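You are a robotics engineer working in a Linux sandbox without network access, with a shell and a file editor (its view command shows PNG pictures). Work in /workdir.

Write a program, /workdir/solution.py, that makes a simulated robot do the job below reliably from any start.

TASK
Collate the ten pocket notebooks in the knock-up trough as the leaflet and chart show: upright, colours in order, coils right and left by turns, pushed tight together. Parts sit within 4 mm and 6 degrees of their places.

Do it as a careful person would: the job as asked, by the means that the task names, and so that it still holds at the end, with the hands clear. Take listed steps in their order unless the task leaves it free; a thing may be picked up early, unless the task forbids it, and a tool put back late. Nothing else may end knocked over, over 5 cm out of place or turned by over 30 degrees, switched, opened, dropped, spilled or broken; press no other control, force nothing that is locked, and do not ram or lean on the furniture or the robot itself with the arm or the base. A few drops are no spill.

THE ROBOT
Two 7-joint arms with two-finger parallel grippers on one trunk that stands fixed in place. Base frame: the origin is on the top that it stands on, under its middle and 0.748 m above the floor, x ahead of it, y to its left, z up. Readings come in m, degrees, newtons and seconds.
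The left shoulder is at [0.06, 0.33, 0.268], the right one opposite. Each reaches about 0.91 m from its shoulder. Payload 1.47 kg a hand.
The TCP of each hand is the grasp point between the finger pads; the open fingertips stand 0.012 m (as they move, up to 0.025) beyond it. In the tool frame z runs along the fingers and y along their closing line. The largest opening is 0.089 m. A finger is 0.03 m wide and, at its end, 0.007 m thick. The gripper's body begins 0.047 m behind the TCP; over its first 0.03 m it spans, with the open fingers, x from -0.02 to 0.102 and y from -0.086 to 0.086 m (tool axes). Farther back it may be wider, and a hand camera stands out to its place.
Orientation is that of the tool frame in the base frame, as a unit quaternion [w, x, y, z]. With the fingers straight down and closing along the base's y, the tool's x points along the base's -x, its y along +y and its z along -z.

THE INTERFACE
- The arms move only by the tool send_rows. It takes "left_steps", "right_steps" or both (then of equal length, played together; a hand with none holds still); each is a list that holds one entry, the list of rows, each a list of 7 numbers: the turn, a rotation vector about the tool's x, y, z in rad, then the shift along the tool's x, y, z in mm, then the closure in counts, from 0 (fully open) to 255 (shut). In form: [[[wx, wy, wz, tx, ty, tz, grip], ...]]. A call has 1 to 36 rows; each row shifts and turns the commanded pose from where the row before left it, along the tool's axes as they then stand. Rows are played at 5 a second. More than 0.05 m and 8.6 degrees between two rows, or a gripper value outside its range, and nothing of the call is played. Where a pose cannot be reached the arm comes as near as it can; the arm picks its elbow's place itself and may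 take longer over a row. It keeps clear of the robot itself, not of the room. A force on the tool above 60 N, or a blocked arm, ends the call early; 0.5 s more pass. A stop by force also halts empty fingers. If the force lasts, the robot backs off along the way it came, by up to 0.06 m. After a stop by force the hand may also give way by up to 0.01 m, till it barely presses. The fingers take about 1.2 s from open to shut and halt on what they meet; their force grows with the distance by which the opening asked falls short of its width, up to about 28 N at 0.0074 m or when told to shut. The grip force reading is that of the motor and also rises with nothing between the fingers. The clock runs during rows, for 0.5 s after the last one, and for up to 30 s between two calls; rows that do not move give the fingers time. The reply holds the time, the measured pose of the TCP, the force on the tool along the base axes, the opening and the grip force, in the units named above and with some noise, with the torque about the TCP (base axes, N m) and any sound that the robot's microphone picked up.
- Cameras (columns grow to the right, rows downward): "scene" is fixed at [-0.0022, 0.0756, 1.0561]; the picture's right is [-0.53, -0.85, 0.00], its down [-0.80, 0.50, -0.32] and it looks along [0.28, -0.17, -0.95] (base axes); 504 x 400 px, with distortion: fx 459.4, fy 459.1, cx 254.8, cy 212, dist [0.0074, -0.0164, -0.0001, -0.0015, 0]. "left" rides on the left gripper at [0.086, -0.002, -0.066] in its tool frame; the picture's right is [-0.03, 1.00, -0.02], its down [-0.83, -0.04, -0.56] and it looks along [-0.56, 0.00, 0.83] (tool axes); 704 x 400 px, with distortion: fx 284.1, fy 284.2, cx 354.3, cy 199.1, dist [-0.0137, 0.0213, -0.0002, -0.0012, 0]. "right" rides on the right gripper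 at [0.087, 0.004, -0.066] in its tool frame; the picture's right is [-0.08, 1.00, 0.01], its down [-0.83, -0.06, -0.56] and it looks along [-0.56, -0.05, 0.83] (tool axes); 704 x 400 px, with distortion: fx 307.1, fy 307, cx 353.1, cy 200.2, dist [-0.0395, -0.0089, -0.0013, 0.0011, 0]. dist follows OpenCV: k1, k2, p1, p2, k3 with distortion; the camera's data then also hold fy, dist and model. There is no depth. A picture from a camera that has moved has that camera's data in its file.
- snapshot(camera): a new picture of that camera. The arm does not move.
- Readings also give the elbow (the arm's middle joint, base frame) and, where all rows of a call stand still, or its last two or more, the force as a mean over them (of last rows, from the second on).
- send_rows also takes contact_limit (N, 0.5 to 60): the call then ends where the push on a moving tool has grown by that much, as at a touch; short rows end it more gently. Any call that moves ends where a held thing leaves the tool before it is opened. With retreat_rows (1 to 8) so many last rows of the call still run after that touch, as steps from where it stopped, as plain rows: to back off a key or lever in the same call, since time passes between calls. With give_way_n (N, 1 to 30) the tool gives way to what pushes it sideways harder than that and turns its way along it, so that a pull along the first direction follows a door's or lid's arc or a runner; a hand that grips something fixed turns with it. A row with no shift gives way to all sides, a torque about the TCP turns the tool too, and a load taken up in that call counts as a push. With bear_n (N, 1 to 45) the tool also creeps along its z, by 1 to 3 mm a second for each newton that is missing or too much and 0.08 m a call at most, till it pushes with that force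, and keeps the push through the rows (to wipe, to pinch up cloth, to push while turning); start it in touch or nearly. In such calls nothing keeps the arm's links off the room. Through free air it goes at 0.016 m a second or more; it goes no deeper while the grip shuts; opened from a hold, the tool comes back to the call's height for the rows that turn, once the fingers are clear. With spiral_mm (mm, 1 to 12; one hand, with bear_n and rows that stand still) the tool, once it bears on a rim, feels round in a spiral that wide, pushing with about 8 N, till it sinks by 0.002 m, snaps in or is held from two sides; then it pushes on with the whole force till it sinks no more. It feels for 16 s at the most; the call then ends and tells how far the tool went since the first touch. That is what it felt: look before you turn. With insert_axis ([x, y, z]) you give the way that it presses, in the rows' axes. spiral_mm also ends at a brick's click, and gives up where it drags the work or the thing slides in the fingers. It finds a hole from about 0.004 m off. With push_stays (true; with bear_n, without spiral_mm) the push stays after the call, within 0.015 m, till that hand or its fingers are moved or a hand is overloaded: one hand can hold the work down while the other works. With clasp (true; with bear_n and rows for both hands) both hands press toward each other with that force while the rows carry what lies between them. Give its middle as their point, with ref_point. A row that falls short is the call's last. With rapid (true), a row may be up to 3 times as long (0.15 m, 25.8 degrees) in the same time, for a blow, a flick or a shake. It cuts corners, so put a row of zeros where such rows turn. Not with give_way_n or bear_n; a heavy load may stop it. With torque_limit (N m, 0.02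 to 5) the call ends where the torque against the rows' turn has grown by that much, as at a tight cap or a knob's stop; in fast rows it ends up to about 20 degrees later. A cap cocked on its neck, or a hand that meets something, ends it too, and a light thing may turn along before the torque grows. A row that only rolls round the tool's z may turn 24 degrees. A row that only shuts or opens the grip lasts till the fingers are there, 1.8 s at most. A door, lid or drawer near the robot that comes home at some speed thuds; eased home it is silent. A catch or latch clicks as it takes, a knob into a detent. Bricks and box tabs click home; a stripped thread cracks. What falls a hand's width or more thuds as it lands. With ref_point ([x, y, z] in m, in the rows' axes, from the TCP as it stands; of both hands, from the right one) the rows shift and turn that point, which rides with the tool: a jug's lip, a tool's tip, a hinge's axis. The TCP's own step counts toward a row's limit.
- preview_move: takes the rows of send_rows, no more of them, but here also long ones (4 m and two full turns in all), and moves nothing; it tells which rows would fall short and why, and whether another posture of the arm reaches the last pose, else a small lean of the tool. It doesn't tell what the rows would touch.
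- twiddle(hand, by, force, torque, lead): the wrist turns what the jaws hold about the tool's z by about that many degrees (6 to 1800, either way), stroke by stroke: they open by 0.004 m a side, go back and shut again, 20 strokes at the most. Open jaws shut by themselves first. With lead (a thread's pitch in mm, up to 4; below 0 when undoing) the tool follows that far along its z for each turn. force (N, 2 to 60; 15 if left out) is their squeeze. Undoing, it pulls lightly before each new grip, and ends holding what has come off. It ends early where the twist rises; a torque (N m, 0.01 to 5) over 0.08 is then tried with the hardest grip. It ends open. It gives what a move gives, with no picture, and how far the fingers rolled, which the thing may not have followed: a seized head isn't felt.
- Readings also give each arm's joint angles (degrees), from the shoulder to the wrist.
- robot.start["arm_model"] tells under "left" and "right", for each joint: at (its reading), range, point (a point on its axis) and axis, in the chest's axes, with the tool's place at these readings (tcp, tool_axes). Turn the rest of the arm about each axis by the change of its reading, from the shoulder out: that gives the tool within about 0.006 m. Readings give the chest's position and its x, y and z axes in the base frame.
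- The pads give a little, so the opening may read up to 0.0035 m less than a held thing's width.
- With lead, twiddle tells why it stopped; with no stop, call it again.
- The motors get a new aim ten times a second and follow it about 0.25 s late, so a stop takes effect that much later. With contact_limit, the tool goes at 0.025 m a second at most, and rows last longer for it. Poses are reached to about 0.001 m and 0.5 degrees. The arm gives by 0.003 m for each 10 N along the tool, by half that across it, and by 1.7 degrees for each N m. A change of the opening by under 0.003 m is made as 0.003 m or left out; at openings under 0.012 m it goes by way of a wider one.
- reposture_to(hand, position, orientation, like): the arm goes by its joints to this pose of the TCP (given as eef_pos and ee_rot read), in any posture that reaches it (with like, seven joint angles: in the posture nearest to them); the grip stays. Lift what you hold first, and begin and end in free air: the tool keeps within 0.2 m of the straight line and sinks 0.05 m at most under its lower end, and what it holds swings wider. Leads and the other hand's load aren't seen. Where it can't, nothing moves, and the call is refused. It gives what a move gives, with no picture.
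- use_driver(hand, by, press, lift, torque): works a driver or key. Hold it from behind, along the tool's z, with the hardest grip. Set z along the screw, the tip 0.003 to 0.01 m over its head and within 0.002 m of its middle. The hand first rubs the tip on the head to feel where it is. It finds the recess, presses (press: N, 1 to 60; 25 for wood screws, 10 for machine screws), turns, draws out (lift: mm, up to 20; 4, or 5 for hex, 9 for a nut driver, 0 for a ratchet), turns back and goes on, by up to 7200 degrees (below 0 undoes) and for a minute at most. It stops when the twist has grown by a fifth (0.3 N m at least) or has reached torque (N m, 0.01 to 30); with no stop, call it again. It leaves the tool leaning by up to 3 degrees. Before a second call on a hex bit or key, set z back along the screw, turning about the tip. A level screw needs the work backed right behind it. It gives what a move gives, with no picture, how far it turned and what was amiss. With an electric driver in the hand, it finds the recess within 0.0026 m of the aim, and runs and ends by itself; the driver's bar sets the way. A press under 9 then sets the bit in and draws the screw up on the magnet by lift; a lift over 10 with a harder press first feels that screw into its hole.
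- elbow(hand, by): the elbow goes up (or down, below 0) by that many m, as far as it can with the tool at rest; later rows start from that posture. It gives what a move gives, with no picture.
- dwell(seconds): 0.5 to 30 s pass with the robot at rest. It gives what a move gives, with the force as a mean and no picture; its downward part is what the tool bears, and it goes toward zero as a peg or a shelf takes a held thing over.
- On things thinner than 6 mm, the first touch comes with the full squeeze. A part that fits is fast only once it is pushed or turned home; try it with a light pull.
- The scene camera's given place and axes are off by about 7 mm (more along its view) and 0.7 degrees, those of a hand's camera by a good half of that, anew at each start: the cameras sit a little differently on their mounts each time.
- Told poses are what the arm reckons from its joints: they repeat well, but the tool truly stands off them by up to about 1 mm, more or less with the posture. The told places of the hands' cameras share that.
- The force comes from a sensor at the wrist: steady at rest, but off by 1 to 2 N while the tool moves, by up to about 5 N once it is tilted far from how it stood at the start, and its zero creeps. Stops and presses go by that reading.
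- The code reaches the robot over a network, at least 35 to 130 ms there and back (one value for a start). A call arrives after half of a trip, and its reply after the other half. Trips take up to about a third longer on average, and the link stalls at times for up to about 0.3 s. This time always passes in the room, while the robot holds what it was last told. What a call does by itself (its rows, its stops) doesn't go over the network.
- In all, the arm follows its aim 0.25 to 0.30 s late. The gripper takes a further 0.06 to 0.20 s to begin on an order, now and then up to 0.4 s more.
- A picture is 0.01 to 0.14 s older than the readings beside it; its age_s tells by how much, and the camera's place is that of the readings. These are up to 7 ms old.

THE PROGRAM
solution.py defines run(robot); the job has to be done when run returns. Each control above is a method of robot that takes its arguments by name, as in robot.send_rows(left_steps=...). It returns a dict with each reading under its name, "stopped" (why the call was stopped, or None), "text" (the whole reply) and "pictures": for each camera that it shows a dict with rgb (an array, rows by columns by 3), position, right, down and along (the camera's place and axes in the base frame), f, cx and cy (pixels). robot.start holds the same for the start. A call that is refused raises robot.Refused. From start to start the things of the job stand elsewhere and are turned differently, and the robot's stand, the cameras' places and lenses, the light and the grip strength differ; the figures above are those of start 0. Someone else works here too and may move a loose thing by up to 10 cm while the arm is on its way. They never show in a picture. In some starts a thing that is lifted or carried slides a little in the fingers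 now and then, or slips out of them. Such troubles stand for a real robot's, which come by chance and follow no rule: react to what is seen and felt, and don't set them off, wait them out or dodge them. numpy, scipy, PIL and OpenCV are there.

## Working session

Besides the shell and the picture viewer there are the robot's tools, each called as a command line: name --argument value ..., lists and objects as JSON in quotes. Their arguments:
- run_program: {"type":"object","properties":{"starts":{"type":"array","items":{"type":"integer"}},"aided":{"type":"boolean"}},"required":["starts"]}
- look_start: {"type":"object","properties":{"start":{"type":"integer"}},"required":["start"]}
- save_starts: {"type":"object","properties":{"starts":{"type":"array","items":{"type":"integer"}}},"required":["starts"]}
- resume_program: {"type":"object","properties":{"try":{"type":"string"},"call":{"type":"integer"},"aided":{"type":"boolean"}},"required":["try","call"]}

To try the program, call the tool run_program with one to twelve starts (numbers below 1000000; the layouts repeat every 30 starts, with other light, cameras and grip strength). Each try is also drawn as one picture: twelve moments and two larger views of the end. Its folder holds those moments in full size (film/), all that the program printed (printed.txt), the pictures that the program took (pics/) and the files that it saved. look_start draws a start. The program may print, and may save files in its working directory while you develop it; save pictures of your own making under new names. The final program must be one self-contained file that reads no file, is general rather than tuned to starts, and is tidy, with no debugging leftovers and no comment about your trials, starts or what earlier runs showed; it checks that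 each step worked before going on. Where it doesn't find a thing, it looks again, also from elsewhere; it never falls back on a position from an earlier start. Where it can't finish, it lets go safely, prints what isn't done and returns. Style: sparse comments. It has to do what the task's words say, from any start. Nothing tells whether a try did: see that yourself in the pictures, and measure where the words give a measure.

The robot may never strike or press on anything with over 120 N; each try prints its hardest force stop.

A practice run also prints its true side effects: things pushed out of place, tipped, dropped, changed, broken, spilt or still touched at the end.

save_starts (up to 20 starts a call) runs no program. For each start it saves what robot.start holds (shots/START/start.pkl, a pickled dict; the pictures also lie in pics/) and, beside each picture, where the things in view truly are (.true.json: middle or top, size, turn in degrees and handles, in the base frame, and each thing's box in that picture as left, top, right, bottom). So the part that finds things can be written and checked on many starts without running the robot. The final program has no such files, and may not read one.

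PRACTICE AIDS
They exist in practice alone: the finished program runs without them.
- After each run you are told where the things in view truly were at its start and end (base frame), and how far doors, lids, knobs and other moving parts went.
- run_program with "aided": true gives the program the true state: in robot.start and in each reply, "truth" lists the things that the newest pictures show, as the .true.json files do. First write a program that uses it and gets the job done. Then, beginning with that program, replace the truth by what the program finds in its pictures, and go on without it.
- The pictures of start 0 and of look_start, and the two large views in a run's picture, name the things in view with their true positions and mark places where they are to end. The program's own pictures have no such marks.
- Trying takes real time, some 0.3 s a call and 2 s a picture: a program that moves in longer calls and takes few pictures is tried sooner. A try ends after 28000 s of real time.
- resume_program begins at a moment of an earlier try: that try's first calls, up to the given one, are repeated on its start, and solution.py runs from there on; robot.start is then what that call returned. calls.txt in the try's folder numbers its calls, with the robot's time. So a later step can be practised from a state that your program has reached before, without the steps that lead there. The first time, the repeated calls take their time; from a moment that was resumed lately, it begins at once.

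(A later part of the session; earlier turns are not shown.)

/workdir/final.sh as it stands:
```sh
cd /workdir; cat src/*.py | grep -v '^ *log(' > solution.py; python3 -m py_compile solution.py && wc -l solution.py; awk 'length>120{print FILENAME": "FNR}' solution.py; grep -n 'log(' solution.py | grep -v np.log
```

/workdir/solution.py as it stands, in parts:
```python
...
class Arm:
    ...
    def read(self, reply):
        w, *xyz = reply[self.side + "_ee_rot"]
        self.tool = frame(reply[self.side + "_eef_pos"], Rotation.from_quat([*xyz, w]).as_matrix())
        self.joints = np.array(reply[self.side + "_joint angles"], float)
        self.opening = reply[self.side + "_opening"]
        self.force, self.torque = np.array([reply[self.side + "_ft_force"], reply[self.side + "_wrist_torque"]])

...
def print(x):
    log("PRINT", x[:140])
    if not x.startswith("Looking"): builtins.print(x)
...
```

```bash
cd /workdir; sh final.sh; cp solution.py final_v4.py; rm -rf src_v4; cp -r src src_v4; python3 - <<'E'
import ast,collections
src=open('solution.py').read()
t=ast.parse(src)
defs=set();uses=collections.Counter()
for n in ast.walk(t):
    if isinstance(n,(ast.FunctionDef,ast.ClassDef)): defs.add(n.name)
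    if isinstance(n,ast.Name) and isinstance(n.ctx,ast.Load): uses[n.id]+=1
    if isinstance(n,ast.Attribute) and isinstance(n.ctx,ast.Load): uses[n.attr]+=1
for n in t.body:
    if isinstance(n,ast.Assign):
        for x in ast.walk(n):
            if isinstance(x,ast.Name) and isinstance(x.ctx,ast.Store): defs.add(x.id)
    if isinstance(n,(ast.Import,ast.ImportFrom)):
        for a in n.names: defs.add(a.asname or a.name)
print([d for d in defs if not uses[d]])
for f in ast.walk(t):
    if isinstance(f,ast.FunctionDef):
        st={x.id for x in ast.walk(f) if isinstance(x,ast.Name) and isinstance(x.ctx,ast.Store)}|{a.arg for a in f.args.args}
        ld={x.id for x in ast.walk(f) if isinstance(x,ast.Name) and isinstance(x.ctx,ast.Load)}
        u=st-ld-{'_','self'}
        if u: print(f.name,u)
at={x.attr for x in ast.walk(t) if isinstance(x,ast.Attribute) and isinstance(x.ctx,ast.Store)}
print([a for a in at if not uses[a]])
E
diff final_v3.py final_v4.py | head -150
```

```text
1595 solution.py
['run']
slide {'promise'}
[]
872a873,879
>     def swing_through(self, arm, stops, tool):
>         """Short swings leave the robot less choice of way; they serve beside the wall and after a bump."""
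>         stride = 60 if arm is self.left or arm.bumps else 360
>         *stops, last = [joints for a, b in zip([arm.joints, *stops], stops)
>                         for joints in np.linspace(a, b, int(np.abs(b - a).max() / stride) + 2)[1:]]
>         return all(arm.swing(arm.chain(stop)[2], stop) for stop in stops) and arm.swing(tool, last)
> 
887,888c894
<         return any(all(arm.swing(arm.chain(stop)[2], stop) for stop in stops) and arm.swing(tool, joints)
<                    for stops in itertools.islice(clear, 3))
---
>         return any(self.swing_through(arm, [*stops, joints], tool) for stops in itertools.islice(clear, 3))
917c923,924
<         return any(self.reaches(arm, way, self.things(*but) + [MAST]) for arm in (self.right, self.left))
---
>         return any(self.reaches(arm, way, self.things(*but) + self.other(arm).boxes(PARKED, OPEN) + [MAST])
>                    for arm in (self.right, self.left))
```

```bash
cd /workdir; sed -n 1,420p solution.py
```

```text
"""Collate ten pocket notebooks in the knock-up trough, in the order of the chart.

Frames (metres, 4x4 matrices):
  bench     midway between the racks, level with their plates; x to the boards, y left, z up
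  trough    where floor and back board meet; x into the board, z up along it
  notebook  its middle; x from front cover to back cover, y to the coil, z to its head
"""
import collections
import contextlib
import copy
import functools
import itertools

import cv2
import numpy as np
from scipy.optimize import linear_sum_assignment, nnls
from scipy.spatial.transform import Rotation

X, Y, Z = np.eye(3)
inv = np.linalg.inv
norm = np.linalg.norm


# ---------------------------------------------------------------- geometry

def unit(v):
    v = np.asarray(v, float)
    return v / np.maximum(norm(v, axis=-1, keepdims=True), 1e-12)


def frame(origin=(0, 0, 0), axes=np.eye(3)):
    m = np.eye(4)
    m[:3, :3], m[:3, 3] = axes, origin
    return m


def turn(axis, degrees):
    return frame(axes=cv2.Rodrigues(np.radians(degrees) * np.asarray(axis, float))[0])


def nudge(change):
    """The frame for a shift (3 numbers) and a rotation vector (3 more)."""
    return frame(change[:3], cv2.Rodrigues(np.array(change[3:6], float))[0])


def apply(m, points):
    return np.asarray(points, float) @ m[:3, :3].T + m[:3, 3]


def spread_over(poses, points):
    """The points as they lie in each of the poses."""
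    return points @ poses[:, :3, :3].transpose(0, 2, 1) + poses[:, None, :3, 3]


def difference(a, b):
    """Shift and rotation vector from a to b, in a's axes."""
    d = inv(a) @ b
    return d[:3, 3], Rotation.from_matrix(d[:3, :3]).as_rotvec()


def apart(a, b):
    """About how far a notebook's corners move from one pose to the other."""
    return norm((a - b) * (0, 0.04, 0.06, 1))


def between(a, b, step, degrees=8.0):
    """Poses on the straight way from a to b, b among them."""
    shift, spin = difference(a, b)
    n = int(max(norm(shift) / step, np.degrees(norm(spin)) / degrees)) + 1
    return [a @ nudge(np.r_[shift, spin] * (i + 1) / n) for i in range(n)]


def facing(origin, z, y):
    """The frame with this z axis whose y axis is as near to `y` as can be."""
    x = unit(np.cross(y, z))
    return frame(origin, np.array([x, np.cross(unit(z), x), unit(z)]).T)


def lattice(*ticks):
    return np.stack(np.meshgrid(*ticks, indexing="ij"), -1).reshape(-1, len(ticks))


class Box:
    def __init__(self, kind, pose, xs, ys, zs, padding=0.0, hues=None):
        limits = np.sort(np.array([xs, ys, zs], float))
        self.kind, self.padding, self.hues = kind, padding, hues
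        self.pose = pose @ frame(limits.mean(1))
        self.half = (limits[:, 1] - limits[:, 0]) / 2

    def local(self, points):
        return (points - self.pose[:3, 3]) @ self.pose[:3, :3]

    def distance(self, points):
        d = np.abs(self.local(points)) - self.half
        return norm(np.maximum(d, 0), axis=-1) + np.minimum(d.max(-1), 0) - self.padding

    def hit(self, origin, rays, grow=0.0):
        """How many ray lengths away each ray enters the box."""
        o, d = self.local(origin), rays @ self.pose[:3, :3] + 1e-12
        a, b = (-self.half - grow - o) / d, (self.half + grow - o) / d
        near, far = np.minimum(a, b).max(-1), np.maximum(a, b).min(-1)
        return np.where((near < far) & (near > 0), near, np.inf)

    def edges(self, step):
        """Spots along the twelve edges, in half sizes, and each one's direction."""
        spots, directions = [], []
        for axis in range(3):
            n = max(1, round(2 * self.half[axis] / step))
            ticks = [(-1, 1)] * 3
            ticks[axis] = (np.arange(n) + 0.5) * 2 / n - 1
            spots.append(lattice(*ticks))
            directions += [np.eye(3)[axis]] * 4 * n
        return np.vstack(spots), np.array(directions)

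    def skin(self, step):
        points = lattice(*[np.linspace(-1, 1, int(2 * h / step) + 2) for h in self.half])
        return apply(self.pose, points[np.abs(points).max(1) == 1] * self.half)


def capsule(a, b, radius):
    return Box("robot", facing(a, b - a, X + Y / 99), (0, 0), (0, 0), (0, norm(b - a)), radius)


def on_boxes(boxes, owner, spots):
    poses, halves = np.array([box.pose for box in boxes])[owner], np.array([box.half for box in boxes])[owner]
    return np.einsum("nij,nj->ni", poses[:, :3, :3], spots * halves) + poses[:, :3, 3]


def clearance(points, boxes, radii=0.0):
    """The least distance from the balls to the boxes; exact up to 0.05 m."""
    middle = points.mean(0)
    spread = np.max(norm(points - middle, axis=1) + radii) + 0.05
    return min([np.min(box.distance(points) - radii) for box in boxes
                if box.distance(middle) < spread] + [0.05])


# ---------------------------------------------------------------- shapes

RACK_Y = 0.2
SLOTS_X = (-80, -40, 0, 40, 80)
TROUGH_TILT = 20.0
CHART_TILT = 35.5
WOOD, COVER = "wood", "cover"
WOOD_HUES = (30, 40)


class Bench:
    """The fixtures and the room. Sizes are in mm at scale 1; pose and scale are measured."""

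    def __init__(self, pose, scale):
        self.pose, self.scale = pose, scale
        self.mm = mm = scale / 1000
        self.thick, self.wide, self.high = 8 * mm, 79 * mm, 124 * mm
        self.trough = pose @ frame((29.5 * mm, 0, 13.3 * mm)) @ turn(Y, TROUGH_TILT)
        self.fixtures = [self.box(WOOD, self.trough, (0, 10), (-50.8, 50.8), (-9.5, 97.9)),
                         self.box(WOOD, self.trough, (-104.2, 0), (-41.2, 41.2), (-9.5, 0))]
        for side in (1, -1):
            rack = pose @ frame((0, side * RACK_Y, 0))
            self.fixtures += [self.box(WOOD, self.trough, (-104.2, 0), (side * 46.2, side * 51.2), (-9.5, 52.4)),
                              self.box(WOOD, self.trough, (-104.2, 0), (side * 41.2, side * 48), (0, 44)),
                              self.box(WOOD, rack, (-105.8, 105.8), (-59, 59), (-9.6, -0.7))]
            self.fixtures += [self.box(WOOD, rack, (x - 9.6, x + 9.6), (-46, 46), (0, 31)) for x in SLOTS_X]
        self.boards = pose @ frame((0.165, 0, 0.062)) @ turn(Y, CHART_TILT)
        self.table = Box("table", pose, (-1, 1), (-1, 1), (-0.1, -10 * mm))
        self.room = [self.table,
                     self.box("steel", pose, (-85, 85), (-69.5, 69.5), (-10, -0.7)),
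                     self.box("steel", pose, (-62, 25), (-42, 42), (-4, 8)),
                     self.box("steel", pose, (-62, -25), (-42, 42), (8, 28)),
                     Box("boards", pose, (0.166, 0.4), (-0.43, 0.43), (0.052, 0.064), padding=0.012),
                     Box("boards", self.boards, (0, 0.03), (-0.43, 0.43), (0.015, 0.36)),
                     Box("shelves", pose, (-1.2, -0.58), (0.1, 0.8), (-1, 2)),
                     Box("wall", pose, (0.41, 0.6), (-2, 2), (-1, 2)),
                     Box("wall", pose, (-2, 2), (0.575, 0.8), (-1, 2))]
        self.room += [Box("boards", pose, (0.165, 0.4), (y - 0.012, y + 0.012), (-0.01, 0.04))
                      for y in (-0.42, 0, 0.42)]

    def box(self, kind, pose, *limits, hues=None):
        return Box(kind, pose, *np.multiply(limits, self.mm), hues=hues)

    def notebook(self, pose, hues=None):
        return self.box(COVER, pose, (-4, 4), (-39.5, 39.5), (-62, 62), hues=hues)

    def pages(self, pose):
        """A notebook without its coil."""
        return self.box(COVER, pose, (-4, 4), (-39.5, 36.3), (-62, 62))

    def slot(self, index, lean=0.0):
        """A notebook's pose in a slot, coil left; the left rack's come first."""
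        pivot = frame((SLOTS_X[index % 5] * self.mm, RACK_Y if index < 5 else -RACK_Y, 15 * self.mm))
        return self.pose @ pivot @ turn(Y, lean) @ frame((0, 0, 47 * self.mm))

    def place(self, index, coil_side, lean=0.0, gap=0.0):
        """A notebook's place in the pack; with `lean`, tipped forward on its front foot."""
        foot = self.trough @ frame((-(index + 1) * self.thick - gap, 0, 0))
        return foot @ turn(Y, -lean) @ frame((self.thick / 2, 0, self.high / 2)) @ turn(Z, 90 - 90 * coil_side)


def fingertip(opening):
    """How far the fingertips stand beyond the TCP."""
    return np.sqrt(0.055 ** 2 - (opening / 2 - 0.009) ** 2) - 0.030


def finger_boxes(tool, opening):
    tip, y = fingertip(opening), opening / 2
    parts = ((0.015, 0.007, 0, 0.018), (0.015, 0.011, 0.018, 0.029), (0.015, 0.019, 0.029, 0.042),
             (0.014, 0.034, 0.042, 0.066), (0.008, 0.053 - 0.09 * opening, 0.052, 0.09))
    return [Box("robot", tool, (-x, x), (side * y, side * (y + thick)), (tip - a, tip - b))
            for side in (1, -1) for x, thick, a, b in parts]


def body_boxes(tool):
    """The gripper's housing, its plug, the camera's bracket and the camera."""
    parts = (((-0.029, 0.029), 0.054, (-0.08, -0.044)), ((-0.038, 0.038), 0.054, (-0.175, -0.08)),
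             ((-0.062, -0.038), 0.022, (-0.117, -0.076)), ((0.038, 0.07), 0.01, (-0.125, -0.083)),
             ((0.068, 0.124), 0.0265, (-0.099, -0.049)))
    return [Box("robot", tool, xs, (-y, y), zs) for xs, y, zs in parts]


@functools.lru_cache(None)
def hand_skin(opening):
    """Points all over the hand, in the tool's frame."""
    return np.vstack([box.skin(0.008) for box in finger_boxes(np.eye(4), opening)]
                     + [box.skin(0.014) for box in body_boxes(np.eye(4))])


# ---------------------------------------------------------------- pictures

Edges = collections.namedtuple("Edges", "owner spots across offset weight border")


def hue_and_saturation(rgb):
    rgb = np.asarray(rgb, np.float32)
    hsv = cv2.cvtColor(rgb.reshape(-1, 1, 3), cv2.COLOR_RGB2HSV).reshape(rgb.shape)
    return hsv[..., 0], hsv[..., 1] * hsv[..., 2] / (hsv[..., 2] + 8)


def hue_gap(a, b):
    return np.abs((a - b + 180) % 360 - 180)


def sample(image, pixels):
    flat = np.asarray(pixels, np.float32).reshape(-1, 2)
    padded = np.vstack([flat, np.zeros((1024 - len(flat) % 1024, 2), np.float32)])
    values = cv2.remap(image, padded.reshape(-1, 1024, 2), None, cv2.INTER_LINEAR,
                       borderMode=cv2.BORDER_REPLICATE)
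    return values.reshape(len(padded), -1)[:len(flat)].reshape(pixels.shape[:-1] + image.shape[2:])


def camera_pose(data):
    axes = np.array([data["right"], data["down"], data["along"]]).T
    return frame(data["position"], Rotation.from_matrix(axes).as_matrix())


def white_of(data):
    """The colour cast: the usual colour of the palest pixels."""
    rgb = cv2.blur(np.asarray(data["rgb"], np.float32), (5, 5))[::4, ::4].reshape(-1, 3)
    rgb = rgb[rgb.min(1) >= np.percentile(rgb.min(1), 60)]
    return np.median(rgb / rgb.mean(1, keepdims=True), 0)


class Picture:
    """A hand camera's picture, freed of distortion; `free` is where no finger is in it."""

    def __init__(self, data, tool, opening, mount_error, white):
        self.told = camera_pose(data)
        self.pose = self.told @ mount_error
        self.focal = np.array([data["f"], data.get("fy", data["f"])])
        self.centre = np.array([data["cx"], data["cy"]])
        rgb = np.asarray(data["rgb"], np.float32)
        self.size = np.array(rgb.shape[1::-1])
        k = np.array([[self.focal[0], 0, self.centre[0]], [0, self.focal[1], self.centre[1]], [0, 0, 1]])
        maps = cv2.initUndistortRectifyMap(k, np.array(data.get("dist", [0] * 5), float), None, k,
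                                           rgb.shape[1::-1], cv2.CV_32FC1)
        rgb = np.clip(cv2.remap(rgb, *maps, cv2.INTER_CUBIC, borderMode=cv2.BORDER_REPLICATE), 0, 255)
        self.rgb = rgb / np.float32(white)
        self.brightness = np.percentile(self.rgb[::4, ::4].min(2), 80)
        self.hue, self.saturation = hue_and_saturation(cv2.GaussianBlur(self.rgb, (0, 0), 0.7))
        self.tone = cv2.GaussianBlur(np.log(self.rgb + 0.3 * self.rgb.mean()), (0, 0), 0.6)
        free = cv2.remap(np.ones(rgb.shape[:2], np.uint8), *maps, cv2.INTER_NEAREST)
        for box in finger_boxes(tool, opening):
            cv2.fillConvexPoly(free, cv2.convexHull(self.project(box.skin(1)).astype(np.int32)), 0)
        self.free = cv2.erode(free, np.ones((9, 9), np.uint8), borderValue=0).astype(np.float32)

    @property
    def eye(self):
        return self.pose[:3, 3]

    def project(self, points, pose=None):
        pose = self.pose if pose is None else pose
        p = (points - pose[:3, 3]) @ pose[:3, :3]
        return p[..., :2] / np.maximum(p[..., 2:], 0.005) * self.focal + self.centre

    def rays(self, pixels):
        flat = (pixels - self.centre) / self.focal
        return unit(flat @ self.pose[:3, :2].T + self.pose[:3, 2])

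    def sees(self, points, boxes, grow=-0.0004):
        seen = sample(self.free, self.project(points)) > 0.5
        for box in boxes:
            seen[seen] = box.hit(self.eye, points[seen] - self.eye, grow) > 1
        return seen

    def cast(self, pixels, boxes):
        """For each pixel: the distance to the nearest box, its index and whether it is coloured there."""
        rays = self.rays(pixels)
        depths = np.array([box.hit(self.eye, rays) for box in boxes])
        depth, index = np.minimum(depths.min(0), 9), depths.argmin(0)
        coloured = np.zeros(len(pixels))
        for i, box in enumerate(boxes):
            mine = (index == i) & (depth < 9)
            if box.kind == WOOD:
                coloured[mine] = 1
            elif box.kind == COVER:
                spots = box.local(self.eye + rays[mine] * depth[mine, None])
                coloured[mine] = np.abs(spots[:, 0]) > box.half[0] - 1e-6
        return depth, index, coloured

    def find_edges(self, targets, boxes, reach):
        """Look up to `reach` pixels across the targets' visible edges for where they show.

        A wide search takes only borders of coloured against grey, the right way round.
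        """
        edges = [box.edges(0.007) for box in targets]
        owner = np.repeat(np.arange(len(targets)), [len(spots) for spots, _ in edges])
        spots, directions = map(np.vstack, zip(*edges))
        seen = self.sees(on_boxes(targets, owner, spots), boxes)
        owner, spots, directions = owner[seen], spots[seen], directions[seen]
        at = self.project(on_boxes(targets, owner, spots))
        along = unit(self.project(on_boxes(targets, owner, spots + 0.01 * directions)) - at)
        across = along[:, ::-1] * [1, -1]
        contrast = self.cast(at + 0.7 * across, boxes)[2] - self.cast(at - 0.7 * across, boxes)[2]
        offsets = np.arange(-reach - 1.5, reach + 1.6, 0.5)
        line = at[:, None] + offsets[:, None] * across[:, None]

        def slopes(image):
            profile = np.mean([sample(image, line + d * along[:, None]) for d in (-2, 0, 2)], 0)
            return profile[:, 4:] - profile[:, :-4]

        slope = np.maximum(1.5 * contrast[:, None] * slopes(np.minimum(self.saturation, 0.6)), 0)
        if reach <= 3:
            slope = norm(slopes(self.tone), axis=2) * np.where(contrast[:, None], np.minimum(slope / 0.05, 1), 0.6)
        before, middle, after, offsets = slope[:, :-2], slope[:, 1:-1], slope[:, 2:], offsets[3:-3]
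        peaks = middle * (middle >= before) * (middle > after)
        best = np.arange(len(at)), np.argmax(peaks * np.exp(-(offsets / reach) ** 2), 1)
        bend = np.minimum(before[best] - 2 * middle[best] + after[best], -1e-6)
        offset = offsets[best[1]] + 0.25 * (before[best] - after[best]) / bend * (peaks[best] > 0)
        weight = np.clip((peaks[best] - 0.04) / 0.12, 0, 1)
        return Edges(owner, spots, across, offset, weight, contrast != 0)


def fit(pictures, model, others, start, spread, reaches):
    """Fit x so that the boxes of `model(x)` lie on the pictures' edges.

    `model` gives the boxes and the cameras' poses; `spread` is how far x is apt to lie from zero.
    Also gives the share of the coloured borders that then show where they should.
    """
    x = np.array(start, float)
    for reach in reaches:
        targets, cameras = model(x)
        for picture, camera in zip(pictures, cameras):
            picture.pose = camera
        found = [picture.find_edges(targets, targets + others, reach) for picture in pictures]
        edges = Edges(*map(np.concatenate, zip(*found)))

        def places(x):
            boxes, cameras = model(x)
            return np.sum(edges.across * np.vstack([p.project(on_boxes(boxes, e.owner, e.spots), camera)
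                                                    for p, e, camera in zip(pictures, found, cameras)]), 1)

        slopes = (np.array([places(x + d) for d in np.eye(len(x)) * 1e-6]) - places(x)) / 1e-6
        stiffness, change = np.diag(1 / np.square(spread)), np.zeros(len(x))
        for _ in range(8):
            trust = edges.weight / ((reach / 3) ** 2 + (edges.offset - change @ slopes) ** 2)
            change = np.linalg.solve(slopes * trust @ slopes.T + stiffness,
                                     slopes * trust @ edges.offset - stiffness @ x)
        x += change
    shown = (edges.weight > 0.3) & (np.abs(edges.offset) < 1.5)
    return x, shown[edges.border].sum() / max(edges.border.sum(), 12)


# ---------------------------------------------------------------- finding the bench

def resized(points, factor):
    """Points in the bench's frame, once racks and trough have grown about their own middles."""
    anchors = np.clip(np.round(points[:, 1:2] / RACK_Y), -1, 1) * RACK_Y * Y
    return anchors + factor * (points - anchors)


def guess_bench(picture):
    """Lay the model's coloured parts on the picture's, on ever finer grids."""
    colour = np.clip(picture.saturation * 8 - 2.4, -1, 1) * picture.free
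    pixels = lattice(*[np.arange(4, n, 7.0) for n in picture.size])
    ahead = picture.rays(picture.centre)
    bench = Bench(frame(picture.eye - 0.75 * ahead * picture.eye[2] / ahead[2]), 1.0)
    bench = Bench(frame(bench.pose[:3, 3] * (1, 1, 0)), 1.0)
    for step, count, factors in ((0.02, 10, [1]), (0.008, 6, (0.95, 1, 1.05)), (0.003, 4, (0.97, 1, 1.03))):
        books = [bench.pages(bench.slot(i)) for i in range(10)]
        depth, _, coloured = picture.cast(pixels, bench.fixtures + books + bench.room)
        points = apply(inv(bench.pose), picture.eye + depth[:, None] * picture.rays(pixels))
        near = np.all(np.abs(points) < (0.145, 0.33, 0.15), axis=1)
        blurred = cv2.GaussianBlur(colour, (0, 0), 250 * step)
        ticks = np.arange(-count, count + 1) * step
        shifts = lattice(ticks, ticks, [0])
        guesses = []
        for yaw, factor in itertools.product(ticks * 250, factors):
            pose = bench.pose @ turn(Z, yaw)
            spots = picture.project(shifts[:, None] + apply(pose, resized(points[near], factor)))
            scores = sample(blurred, spots) @ (2 * coloured[near] - 1)
            guesses.append((scores.max(), frame(shifts[scores.argmax()]) @ pose, bench.scale * factor))
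        bench = Bench(*max(guesses, key=lambda g: g[0])[1:])
    return bench


def fit_bench(pictures, guess, reaches):
    """Fit the bench's pose and scale, the error of the camera's mount and each notebook's lean."""
    def bench_at(x):
        return Bench(guess.pose @ nudge([*x[:3], 0, 0, x[3]]), guess.scale + x[4])

    def model(x):
        bench = bench_at(x)
```

```bash
cd /workdir; sed -n 420,830p solution.py
```

```text
        bench = bench_at(x)
        books = [bench.pages(bench.slot(i, lean)) for i, lean in enumerate(x[11:])]
        return bench.fixtures + books, [picture.told @ nudge(x[5:11]) for picture in pictures]

    spread = [0.05, 0.05, 0.004, 0.1, 0.05] + [0.002] * 6 + [1] * 10
    x, support = fit(pictures, model, guess.room, np.zeros(21), spread, reaches)
    return bench_at(x), nudge(x[5:11]), x[11:], support


def fit_camera(picture, bench, boxes):
    """Correct the picture's pose by the fixtures in it, since the arm's own error changes with its posture."""
    def model(x):
        return bench.fixtures, [pose @ nudge(x)]

    pose, others = picture.pose, [box for box in boxes if box.kind != WOOD]
    if picture.sees(np.vstack([box.skin(1) for box in bench.fixtures]), boxes).sum() > 12:
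        x, support = fit([picture], model, others, np.zeros(6), [0.0005] * 3 + [0.002] * 3, (6, 4, 3, 2))
        picture.pose = pose @ nudge(x) if support > 0.6 else pose


def fit_notebook(pictures, bench, pose, others, reaches):
    def model(x):
        return [bench.pages(pose @ nudge(x))], [picture.pose for picture in pictures]

    x, support = fit(pictures, model, others, np.zeros(6), [0.002] * 3 + [0.04] * 3, reaches)
    return pose @ nudge(x), support


# ---------------------------------------------------------------- chart and covers

Entry = collections.namedtuple("Entry", "hues coil_side")


def read_chart(picture, bench):
    """The chart's entries in order, or None; `hues` are those of a cover's upper and lower part."""
    grid = lattice([0], np.arange(0.36, 0, -0.001), np.arange(0, -0.46, -0.001))[:, [0, 2, 1]]
    pixels = picture.project(apply(bench.boards, grid)).reshape(360, 460, 2)
    flat = sample(picture.rgb, pixels)
    vivid = (sample(picture.saturation * picture.free, pixels) > 0.33).astype(np.uint8)
    stats = cv2.connectedComponentsWithStats(cv2.morphologyEx(vivid, cv2.MORPH_OPEN, np.ones((21, 21))))[2]
    patches = sorted([(x, y, w, h) for x, y, w, h, area in stats[1:]
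                      if 25 < w < 65 and 40 < h < 95 and area > 0.7 * w * h], key=lambda p: p[1])
    if len(patches) != 10:
        return None
    entries = []
    for x, y, w, h in sorted(patches[:5]) + sorted(patches[5:]):
        patch = flat[y + 4:y + h - 4, x + 6:x + w - 6]
        hues = hue_and_saturation([patch[:h // 3].mean((0, 1)), patch[-h // 7:].mean((0, 1))])[0]
        beside_arrows = flat[np.r_[y:y + h // 3, y + h - h // 3:y + h]]
        left, right = beside_arrows[:, max(x - 4, 0):x].mean(), beside_arrows[:, x + w:x + w + 4].mean()
        entries.append(Entry(hues, 1 if left < right else -1))
    by_turns = all(a.coil_side != b.coil_side for a, b in zip(entries, entries[1:]))
    return entries if by_turns else None


def surface_colour(pictures, bench, pose, spots, normal, boxes):
    """The mean colour at a notebook's spots (mm), and how squarely and fully they were seen."""
    points = apply(pose, spots * bench.mm)
    total, weight = np.zeros(3), 1e-6
    for picture in pictures:
        square = np.maximum(unit(picture.eye - points) @ pose[:3, :3] @ normal, 0)
        weights = square ** 3 * picture.sees(points, boxes, 0.001) / len(points)
        total += weights @ sample(picture.rgb, picture.project(points)) * 200 / picture.brightness
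        weight += weights.sum()
    return total / weight, weight


def hue_mismatch(pictures, bench, pose, boxes, entries):
    """How far the cover that faces the robot is from each entry's hue; a back has the tones swapped."""
    back = int(pose[:3, 0] @ bench.pose[:3, 0] < 0)
    spots = lattice([8 * back - 4], np.linspace(-30, 26, 8), (52, 55, 58))
    colour, _ = surface_colour(pictures, bench, pose, spots, (2 * back - 1) * X, boxes)
    return hue_gap(hue_and_saturation(colour)[0], np.array([entry.hues[back] for entry in entries]))


def coil_evidence(pictures, bench, pose, boxes):
    """Above zero if the long edges look as this pose says: the coil dark, the pages white."""
    evidence = 0
    for y in (38.5, -39.5):
        spots = lattice((-1, 1), [y], np.linspace(-50, 50, 41))
        colour, seen = surface_colour(pictures, bench, pose, spots, np.sign(y) * Y, boxes)
        evidence += np.sign(y) * min(seen / 0.05, 1) * np.clip(1 - colour.mean() / 125, -0.5, 0.5)
    return evidence


# ---------------------------------------------------------------- a notebook astray

Match = collections.namedtuple("Match", "worth pose support score")


def palette(hues, grey):
    """How a surface's pixels spread over 90 hues by 10 saturations, if a share of them is grey."""
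    hue, saturation = lattice(np.arange(2, 360, 4), np.arange(0.05, 1, 0.1)).T
    vivid = np.exp(-0.5 * (hue_gap(hue[:, None], np.array(hues)).min(1) / (16 - 9 * saturation)) ** 2)
    if hues is WOOD_HUES:
        vivid *= np.exp(-0.5 * ((saturation - 0.55) / 0.15) ** 2)
    else:
        vivid *= np.clip(saturation - 0.2, 0, 0.6)
    dull = np.exp(-saturation / 0.07)
    return (1 - grey) * vivid / vivid.sum() + grey * dull / dull.sum() + 0.0003


class Search:
    """Looks for one notebook by its hues, in pictures of a scene that is otherwise known."""

    def __init__(self, pictures, bench, hues, boxes):
        self.pictures, self.bench, self.boxes = pictures, bench, boxes
        self.maps = [self.weigh(picture, palette(hues, 0.2)) for picture in pictures]
        self.spots = lattice([0], np.linspace(-35, 32, 8), np.linspace(-57, 57, 12)) * bench.mm

    def weigh(self, picture, cover):
        """Per second pixel: the log odds of the cover against what should show there, and its distance."""
        bins = (picture.hue // 4 % 90 * 10 + picture.saturation * 10)[::2, ::2].astype(int)
        depth, index, _ = picture.cast(2.0 * lattice(*map(range, bins.shape))[:, ::-1], self.boxes)
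        usual = np.zeros(bins.shape)
        for i in np.unique(index):
            box = self.boxes[i]
            grey = {WOOD: 0.1, COVER: 0.3, "boards": 0.6}.get(box.kind, 1)
            near = cv2.dilate(np.uint8(index == i).reshape(bins.shape), np.ones((3, 3)))
            usual = np.maximum(usual, near * palette(box.hues if box.kind == COVER else WOOD_HUES, grey)[bins])
            if box.kind == "boards":  # what is printed on them must not pass for a notebook
                depth[index == i] -= 0.05
        odds = np.clip(np.log(cover[bins] / usual), -2, 2) * picture.free[::2, ::2]
        return np.float32(odds), np.float32(depth.reshape(bins.shape))

    def at(self, view, points):
        picture, (odds, depth) = self.pictures[view], self.maps[view]
        pixels = picture.project(points) / 2
        return sample(odds, pixels) * (norm(points - picture.eye, axis=-1) < sample(depth, pixels) + 0.004)

    def score(self, poses):
        """The evidence on each pose's covers; little from flat angles, where they glare."""
        total = np.zeros(len(poses))
        flat = spread_over(poses, self.spots)
        for view, picture in enumerate(self.pictures):
            sight = picture.eye - poses[:, :3, 3]
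            square = np.sum(unit(sight) * poses[:, :3, 0], 1)
            points = flat + np.sign(square)[:, None, None] * poses[:, None, :3, 0] * self.bench.thick / 2
            odds = np.maximum(self.at(view, points), -4 * square[:, None] ** 2).mean(1)
            total += odds * np.abs(square) * (0.3 / np.maximum(norm(sight, axis=1), 0.2)) ** 2
        return total

    def best_pose(self):
        """Breed poses from the likeliest middles about the bench."""
        middles = apply(self.bench.pose, lattice(np.arange(-0.4, 0.25, 0.01), np.arange(-0.55, 0.55, 0.01),
                                                 np.arange(-0.004, 0.15, 0.012)))
        random, count = np.random.default_rng(len(self.pictures)), 1500
        votes = sum(np.maximum(self.at(view, middles), -0.5) for view in range(len(self.pictures)))
        poses = np.tile(np.eye(4), (3 * count, 1, 1))
        poses[:, :3, 3] = random.choice(middles[np.argsort(-votes)[:150]], len(poses))
        poses[:, :3, :3] = Rotation.from_quat(random.normal(size=(len(poses), 4))).as_matrix()
        for spread, kept in zip(np.geomspace(0.012, 0.001, 24), np.geomspace(300, 20, 24).astype(int)):
            best = poses[np.argsort(-self.score(poses))[:kept]]
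            steps = random.normal(size=(count, 6)) * spread * random.uniform(0.2, 1.2, (count, 1))
            steps[::10, 3] = random.uniform(-0.1, 0.1, count // 10)
            changes = np.tile(np.eye(4), (count, 1, 1))
            changes[:, :3, 3], changes[:, :3, :3] = steps[:, :3], Rotation.from_rotvec(18 * steps[:, 3:]).as_matrix()
            poses = np.vstack([best, random.choice(best, count) @ changes])
        return best[0]

    def fitted(self, pose, reach):
        pose, support = fit_notebook(self.pictures, self.bench, pose, self.boxes, (reach, 5, 4, 3, 2, 2))
        score = self.score(pose[None])[0]
        return Match(score * support ** 2, pose, support, score)

    def find(self, expected):
        """The notebook's likeliest pose, and whether the pictures really show it there."""
        def better(*matches):
            return max(matches, key=lambda match: match.worth * (1.05 if match is matches[0] else 1))

        if not self.pictures:
            return expected, False
        best = self.fitted(expected, 5)
        if best.support < 0.9 or best.score < 0.03:
            best = better(best, self.fitted(self.best_pose(), 8))
            for axis in (Z, Y):
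                best = better(best, *[self.fitted(best.pose @ frame(shift * axis), 7)
                                      for shift in (-0.02, -0.01, 0.01, 0.02)])
        middle = frame(-1.6 * self.bench.mm * Y)
        ways = [best.pose @ middle @ turn(axis, 180) @ inv(middle) for axis in (0 * X, X, Y, Z)]
        pose = max(ways, key=lambda way: self.marks(way) + 0.4 * (norm(difference(expected, way)[1]) < 0.5))
        return pose, best.support > 0.65 and best.score > 0.03

    def marks(self, pose):
        """How well the title on the front, the label on the back and the coil bear this pose out."""
        total = coil_evidence(self.pictures, self.bench, pose, self.boxes)
        for picture in self.pictures:
            square = unit(picture.eye - pose[:3, 3]) @ pose[:3, 0]
            spots = lattice([4 * np.sign(square)], np.arange(-14, 13), (20, 56, 33, 37, 41, 46, 47.5, 49))
            points = apply(pose, spots * self.bench.mm)
            seen = picture.sees(points, self.boxes, 0.001).reshape(-1, 8).all(1)
            if seen.mean() > 0.5:
                rgb = sample(picture.rgb, picture.project(points)).reshape(-1, 8, 3)[seen].mean(0)
                plain, *bands = map(np.mean, np.split(rgb.min(1) / rgb.max(1), (2, 5)))
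                label, title = np.clip((bands - plain) / (1.1 - plain) / (0.35, 0.1), 0, 1)
                total += square ** 2 * (5 * label - 2.5 if square > 0 else 2 * min(title, 1 - label) - 1)
        return total


# ---------------------------------------------------------------- the arms

OPEN, SHUT = 0.0887, 0.0
PARKED = np.array([35.0, 0, 0, 25, 0, 115, 0])


class Mishap(Exception):
    """A step did not work; the job goes on after a new look."""


class Stuck(Exception):
    """The job cannot be finished."""


class Arm:
    """One arm. `book` is what it holds, and `grasp` the tool's pose in that notebook's frame."""

    def __init__(self, robot, side):
        self.robot, self.side = robot, side
        start, model = robot.start, robot.start["arm_model"][side]
        chest = frame(start["chest position"], np.transpose(start["chest axes"]))
        self.points, self.axes = apply(chest, model["point"]), unit(model["axis"] @ chest[:3, :3].T)
        self.zero = np.array(model["at"])
        self.limits = model["range"] + np.outer((8, 4, 8, 8, 8, 4, 8), (1, -1))
        self.flange = chest @ frame(model["tcp"], np.transpose(model["tool_axes"]))
        self.book = self.grasp = None
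        self.asked, self.bumps = OPEN, 0
        self.read(start)
        self.came_from = self.joints
        self.camera = inv(self.tool) @ camera_pose(start["pictures"][side])

    def read(self, reply):
        w, *xyz = reply[self.side + "_ee_rot"]
        self.tool = frame(reply[self.side + "_eef_pos"], Rotation.from_quat([*xyz, w]).as_matrix())
        self.joints = np.array(reply[self.side + "_joint angles"], float)
        self.opening = reply[self.side + "_opening"]
        self.force, self.torque = np.array([reply[self.side + "_ft_force"], reply[self.side + "_wrist_torque"]])

    def moment_about(self, point):
        return self.torque + np.cross(self.tool[:3, 3] - point, self.force)

    def chain(self, joints):
        """A point on each joint's axis, the axes and the tool's pose."""
        moved, points, axes = np.eye(4), [], []
        for point, axis, angle in zip(self.points, self.axes, joints - self.zero):
            points.append(apply(moved, point))
            axes.append(moved[:3, :3] @ axis)
            step = turn(axis, angle)
            step[:3, 3] = point - step[:3, :3] @ point
            moved = moved @ step
        return np.array(points), np.array(axes), moved @ self.flange

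    def solve(self, tool, joints):
        """Joint angles near `joints`, the third one kept, that give this pose; or None."""
        joints, used = np.array(joints, float), [0, 1, 3, 4, 5, 6]
        for _ in range(20):
            points, axes, now = self.chain(joints)
            error = np.r_[tool[:3, 3] - now[:3, 3], cv2.Rodrigues(tool[:3, :3] @ now[:3, :3].T)[0][:, 0]]
            if norm(error) < 0.0003:
                joints = (joints + 180) % 360 - 180
                return joints if np.all((self.limits[:, 0] < joints) & (joints < self.limits[:, 1])) else None
            slopes = np.hstack([np.cross(axes, now[:3, 3] - points), axes])[used]
            step = np.linalg.solve(slopes @ slopes.T + 1e-4 * np.eye(6), slopes @ error)
            joints[used] += np.degrees(step) / max(1, np.abs(step).max() / 0.5)
        return None

    def postures(self, tool):
        """Joint angles that give this pose without turning to the rear, with the elbow upright first."""
        outward = tool[:3, 3] - 0.25 * tool[:3, 2] - self.points[0]
        heading = np.degrees(np.arctan2(outward[1], outward[0])) * self.axes[0, 2]
        for swivel in (0, 35, -35):
            seed = np.array([heading - swivel, -10, swivel, 115, 0, 70, 0])
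            wrist = inv(self.chain(seed)[2]) @ tool
            roll = np.degrees(np.arctan2(wrist[1, 0] - wrist[0, 1], wrist[0, 0] + wrist[1, 1]))
            seed[6] = roll * (self.axes[6] @ self.flange[:3, 2])
            joints = self.solve(tool, seed)
            if joints is not None and -70 < joints[0] + joints[2] < 110:
                yield joints

    def pillar(self):
        return capsule(self.points[0] * (1, 1, 0), self.points[0], 0.05)

    def shoulder(self, joints):
        """The shoulder's housing and the upper arm, which leaves it with a crank to the side."""
        points, axes, _ = self.chain(joints)
        side, up = axes[1] * axes[0, 2], unit(points[2] - points[0])
        bends = points[0] + [-0.015 * side, 0.07 * side, 0.07 * side + 0.12 * up, 0.12 * up, 0.28 * up]
        return [capsule(a, b, 0.06) for a, b in zip(bends, bends[1:])]

    def limbs(self, joints):
        """Upper arm, forearm and wrist, each as two ends and a radius."""
        points, _, tool = self.chain(joints)
        shoulder, elbow, wrist = points[[0, 3, 5]]
        return [(shoulder, elbow, 0.08), (elbow, wrist, 0.065), (apply(tool, -0.25 * Z), apply(tool, -0.15 * Z), 0.05)]

    def boxes(self, joints, opening):
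        tool = self.chain(joints)[2]
        return ([self.pillar()] + [capsule(*limb) for limb in self.limbs(joints)] + self.shoulder(joints)
                + body_boxes(tool) + finger_boxes(tool, opening))

    def clearance(self, joints, boxes):
        """How far the limbs stay from the boxes."""
        limbs = self.limbs(joints)
        balls = np.vstack([np.linspace(a, b, 7) for a, b, _ in limbs])
        return clearance(balls, boxes, np.repeat([r for *_, r in limbs], 7))

    def rows(self, poses, step):
        counts = np.interp(self.asked, (0, 0.012, 0.0227, 0.0369, 0.054, OPEN), (255, 220, 190, 150, 100, 0))
        way = [self.tool]
        for pose in poses:
            way += between(way[-1], pose, step)
        changes = [difference(a, b) for a, b in zip(way, way[1:])]
        return [np.r_[spin, 1000 * shift].round(6).tolist() + [round(counts)] for shift, spin in changes]

    def follow(self, reply, may_touch=False):
        """Take in a move's reply; True if the move ended at a touch."""
        self.read(reply)
        stopped = reply["stopped"] or ""
        emptied = "left the tool" in stopped
        if self.book and self.asked == SHUT and (emptied or self.opening < 0.003):
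            self.book.sure, self.book.fell, self.book = False, True, None
            raise Mishap("a notebook slipped out of the fingers")
        if stopped and not (may_touch or emptied):
            self.bumps += 1
            raise (Mishap if self.bumps < 3 else Stuck)(stopped)
        return bool(stopped)

    def can_move(self, *poses):
        text = self.robot.preview_move(**{self.side + "_steps": [self.rows(poses, 0.04)[:36]]})["text"]
        return "every row is in reach" in text

    def move(self, *poses, step=0.04, **options):
        """Go through the poses in straight lines; True if the move ended at a touch."""
        rows = self.rows(poses, step)
        for i in range(0, len(rows), 36):
            reply = self.robot.send_rows(**{self.side + "_steps": [rows[i:i + 36]]}, **options)
            if self.follow(reply, "contact_limit" in options):
                return True
        return False

    def jaws(self, opening):
        if opening != self.asked:
            self.asked = opening
            self.move(self.tool)

    def let_go(self, opening):
        self.jaws(opening)
        book, self.book = self.book, None
        return book

    def swing(self, tool, joints, halvings=2):
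        """Go to the pose by the joints, in parts if the robot refuses the whole; False if it refuses those."""
        *xyz, w = Rotation.from_matrix(tool[:3, :3]).as_quat().tolist()
        self.came_from = self.joints
        try:
            halted = self.follow(self.robot.reposture_to(hand=self.side, position=tool[:3, 3].tolist(),
                                                         orientation=[w, *xyz], like=joints.tolist()))
        except self.robot.Refused:
            midway = (self.joints + joints) / 2
            return (halvings > 0 and self.swing(self.chain(midway)[2], midway, halvings - 1)
                    and self.swing(tool, joints, halvings - 1))
        return not halted or halvings > 0 and self.swing(tool, joints, halvings - 1)


# ---------------------------------------------------------------- planning moves

Grasp = collections.namedtuple("Grasp", "cost tool width opening")
MAST = Box("robot", np.eye(4), (-0.15, 0.03), (-0.035, 0.035), (0, 0.9))


def grasps_for(bench):
    """Ways to hold a notebook, best first: by the covers at its rim, or across its width."""
    book, grasps = bench.notebook(np.eye(4)), []
    rim = [(y, z) for y, z in lattice((-1, 0, 1), (-1, -0.5, 0, 0.5, 1)) if y or abs(z) == 1]
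    for lean, flip in itertools.product(range(-165, 181, 15), (1, -1)):
        for (y, z), inset, opening in itertools.product(rim, (0.012, 0.003), (0.0227, 0.015)):
            pad = (0, y, z) * (book.half - inset)
            tool = facing(pad, apply(turn(X, lean), -Z), flip * X) @ frame(-0.014 * Z)
            if book.distance(apply(tool, -0.022 * Z)) > 0:
                cost = abs(lean) / 45 + abs(y) + 1 - z + (inset < 0.01) + (opening < 0.02) / 2
                grasps.append(Grasp(cost, tool, bench.thick, opening))
        approach = apply(turn(Y, lean), -Z)
        for z, beyond in itertools.product(np.linspace(-50, 50, 11) * bench.mm, (0.008, -0.0018, -0.0028)):
            corner = z - 0.015 * np.sign(approach[2].round(2))
            square = abs(approach[0])
            if (square > 0.45 if beyond > 0 else square > 0.95 or 0.1 < square < 0.3) and abs(corner) < 47 * bench.mm:
                depth = np.sign(approach[0]) * (book.half[0] + beyond - 0.015 * abs(approach[2]))
                tool = facing((depth, 0, z), approach, flip * Y) @ frame(-fingertip(bench.wide - 0.002) * Z)
                cost = 4 + abs(approach[2]) + abs(z + 0.005) * 20 - 550 * min(beyond, 0)
                grasps.append(Grasp(cost, tool, bench.wide, min(OPEN, bench.wide + 0.012)))
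    return sorted([g for g in grasps if clearance(apply(g.tool, hand_skin(g.opening)), [book]) > 0.0005],
                  key=lambda g: g.cost)


class Notebook:
    """`sure` is False while it may lie elsewhere than at `pose`; `fell`, till it is set down again."""

    def __init__(self, pose, hues):
        self.pose, self.hues, self.sure, self.fell = pose, hues, True, False
        self.slot, self.misses, self.slides = pose, [], []

    @property
    def astray(self):
        return norm((self.pose - self.slot)[:3, 3]) > 0.01

    def distance(self, other):
        return norm((self.pose - other.pose)[:2, 3])

    def has_failed(self, tool):
        changes = [difference(tool, miss) for miss in self.misses]
        return sum(norm(shift) < 0.015 and norm(spin) < 0.3 for shift, spin in changes) > 1
```

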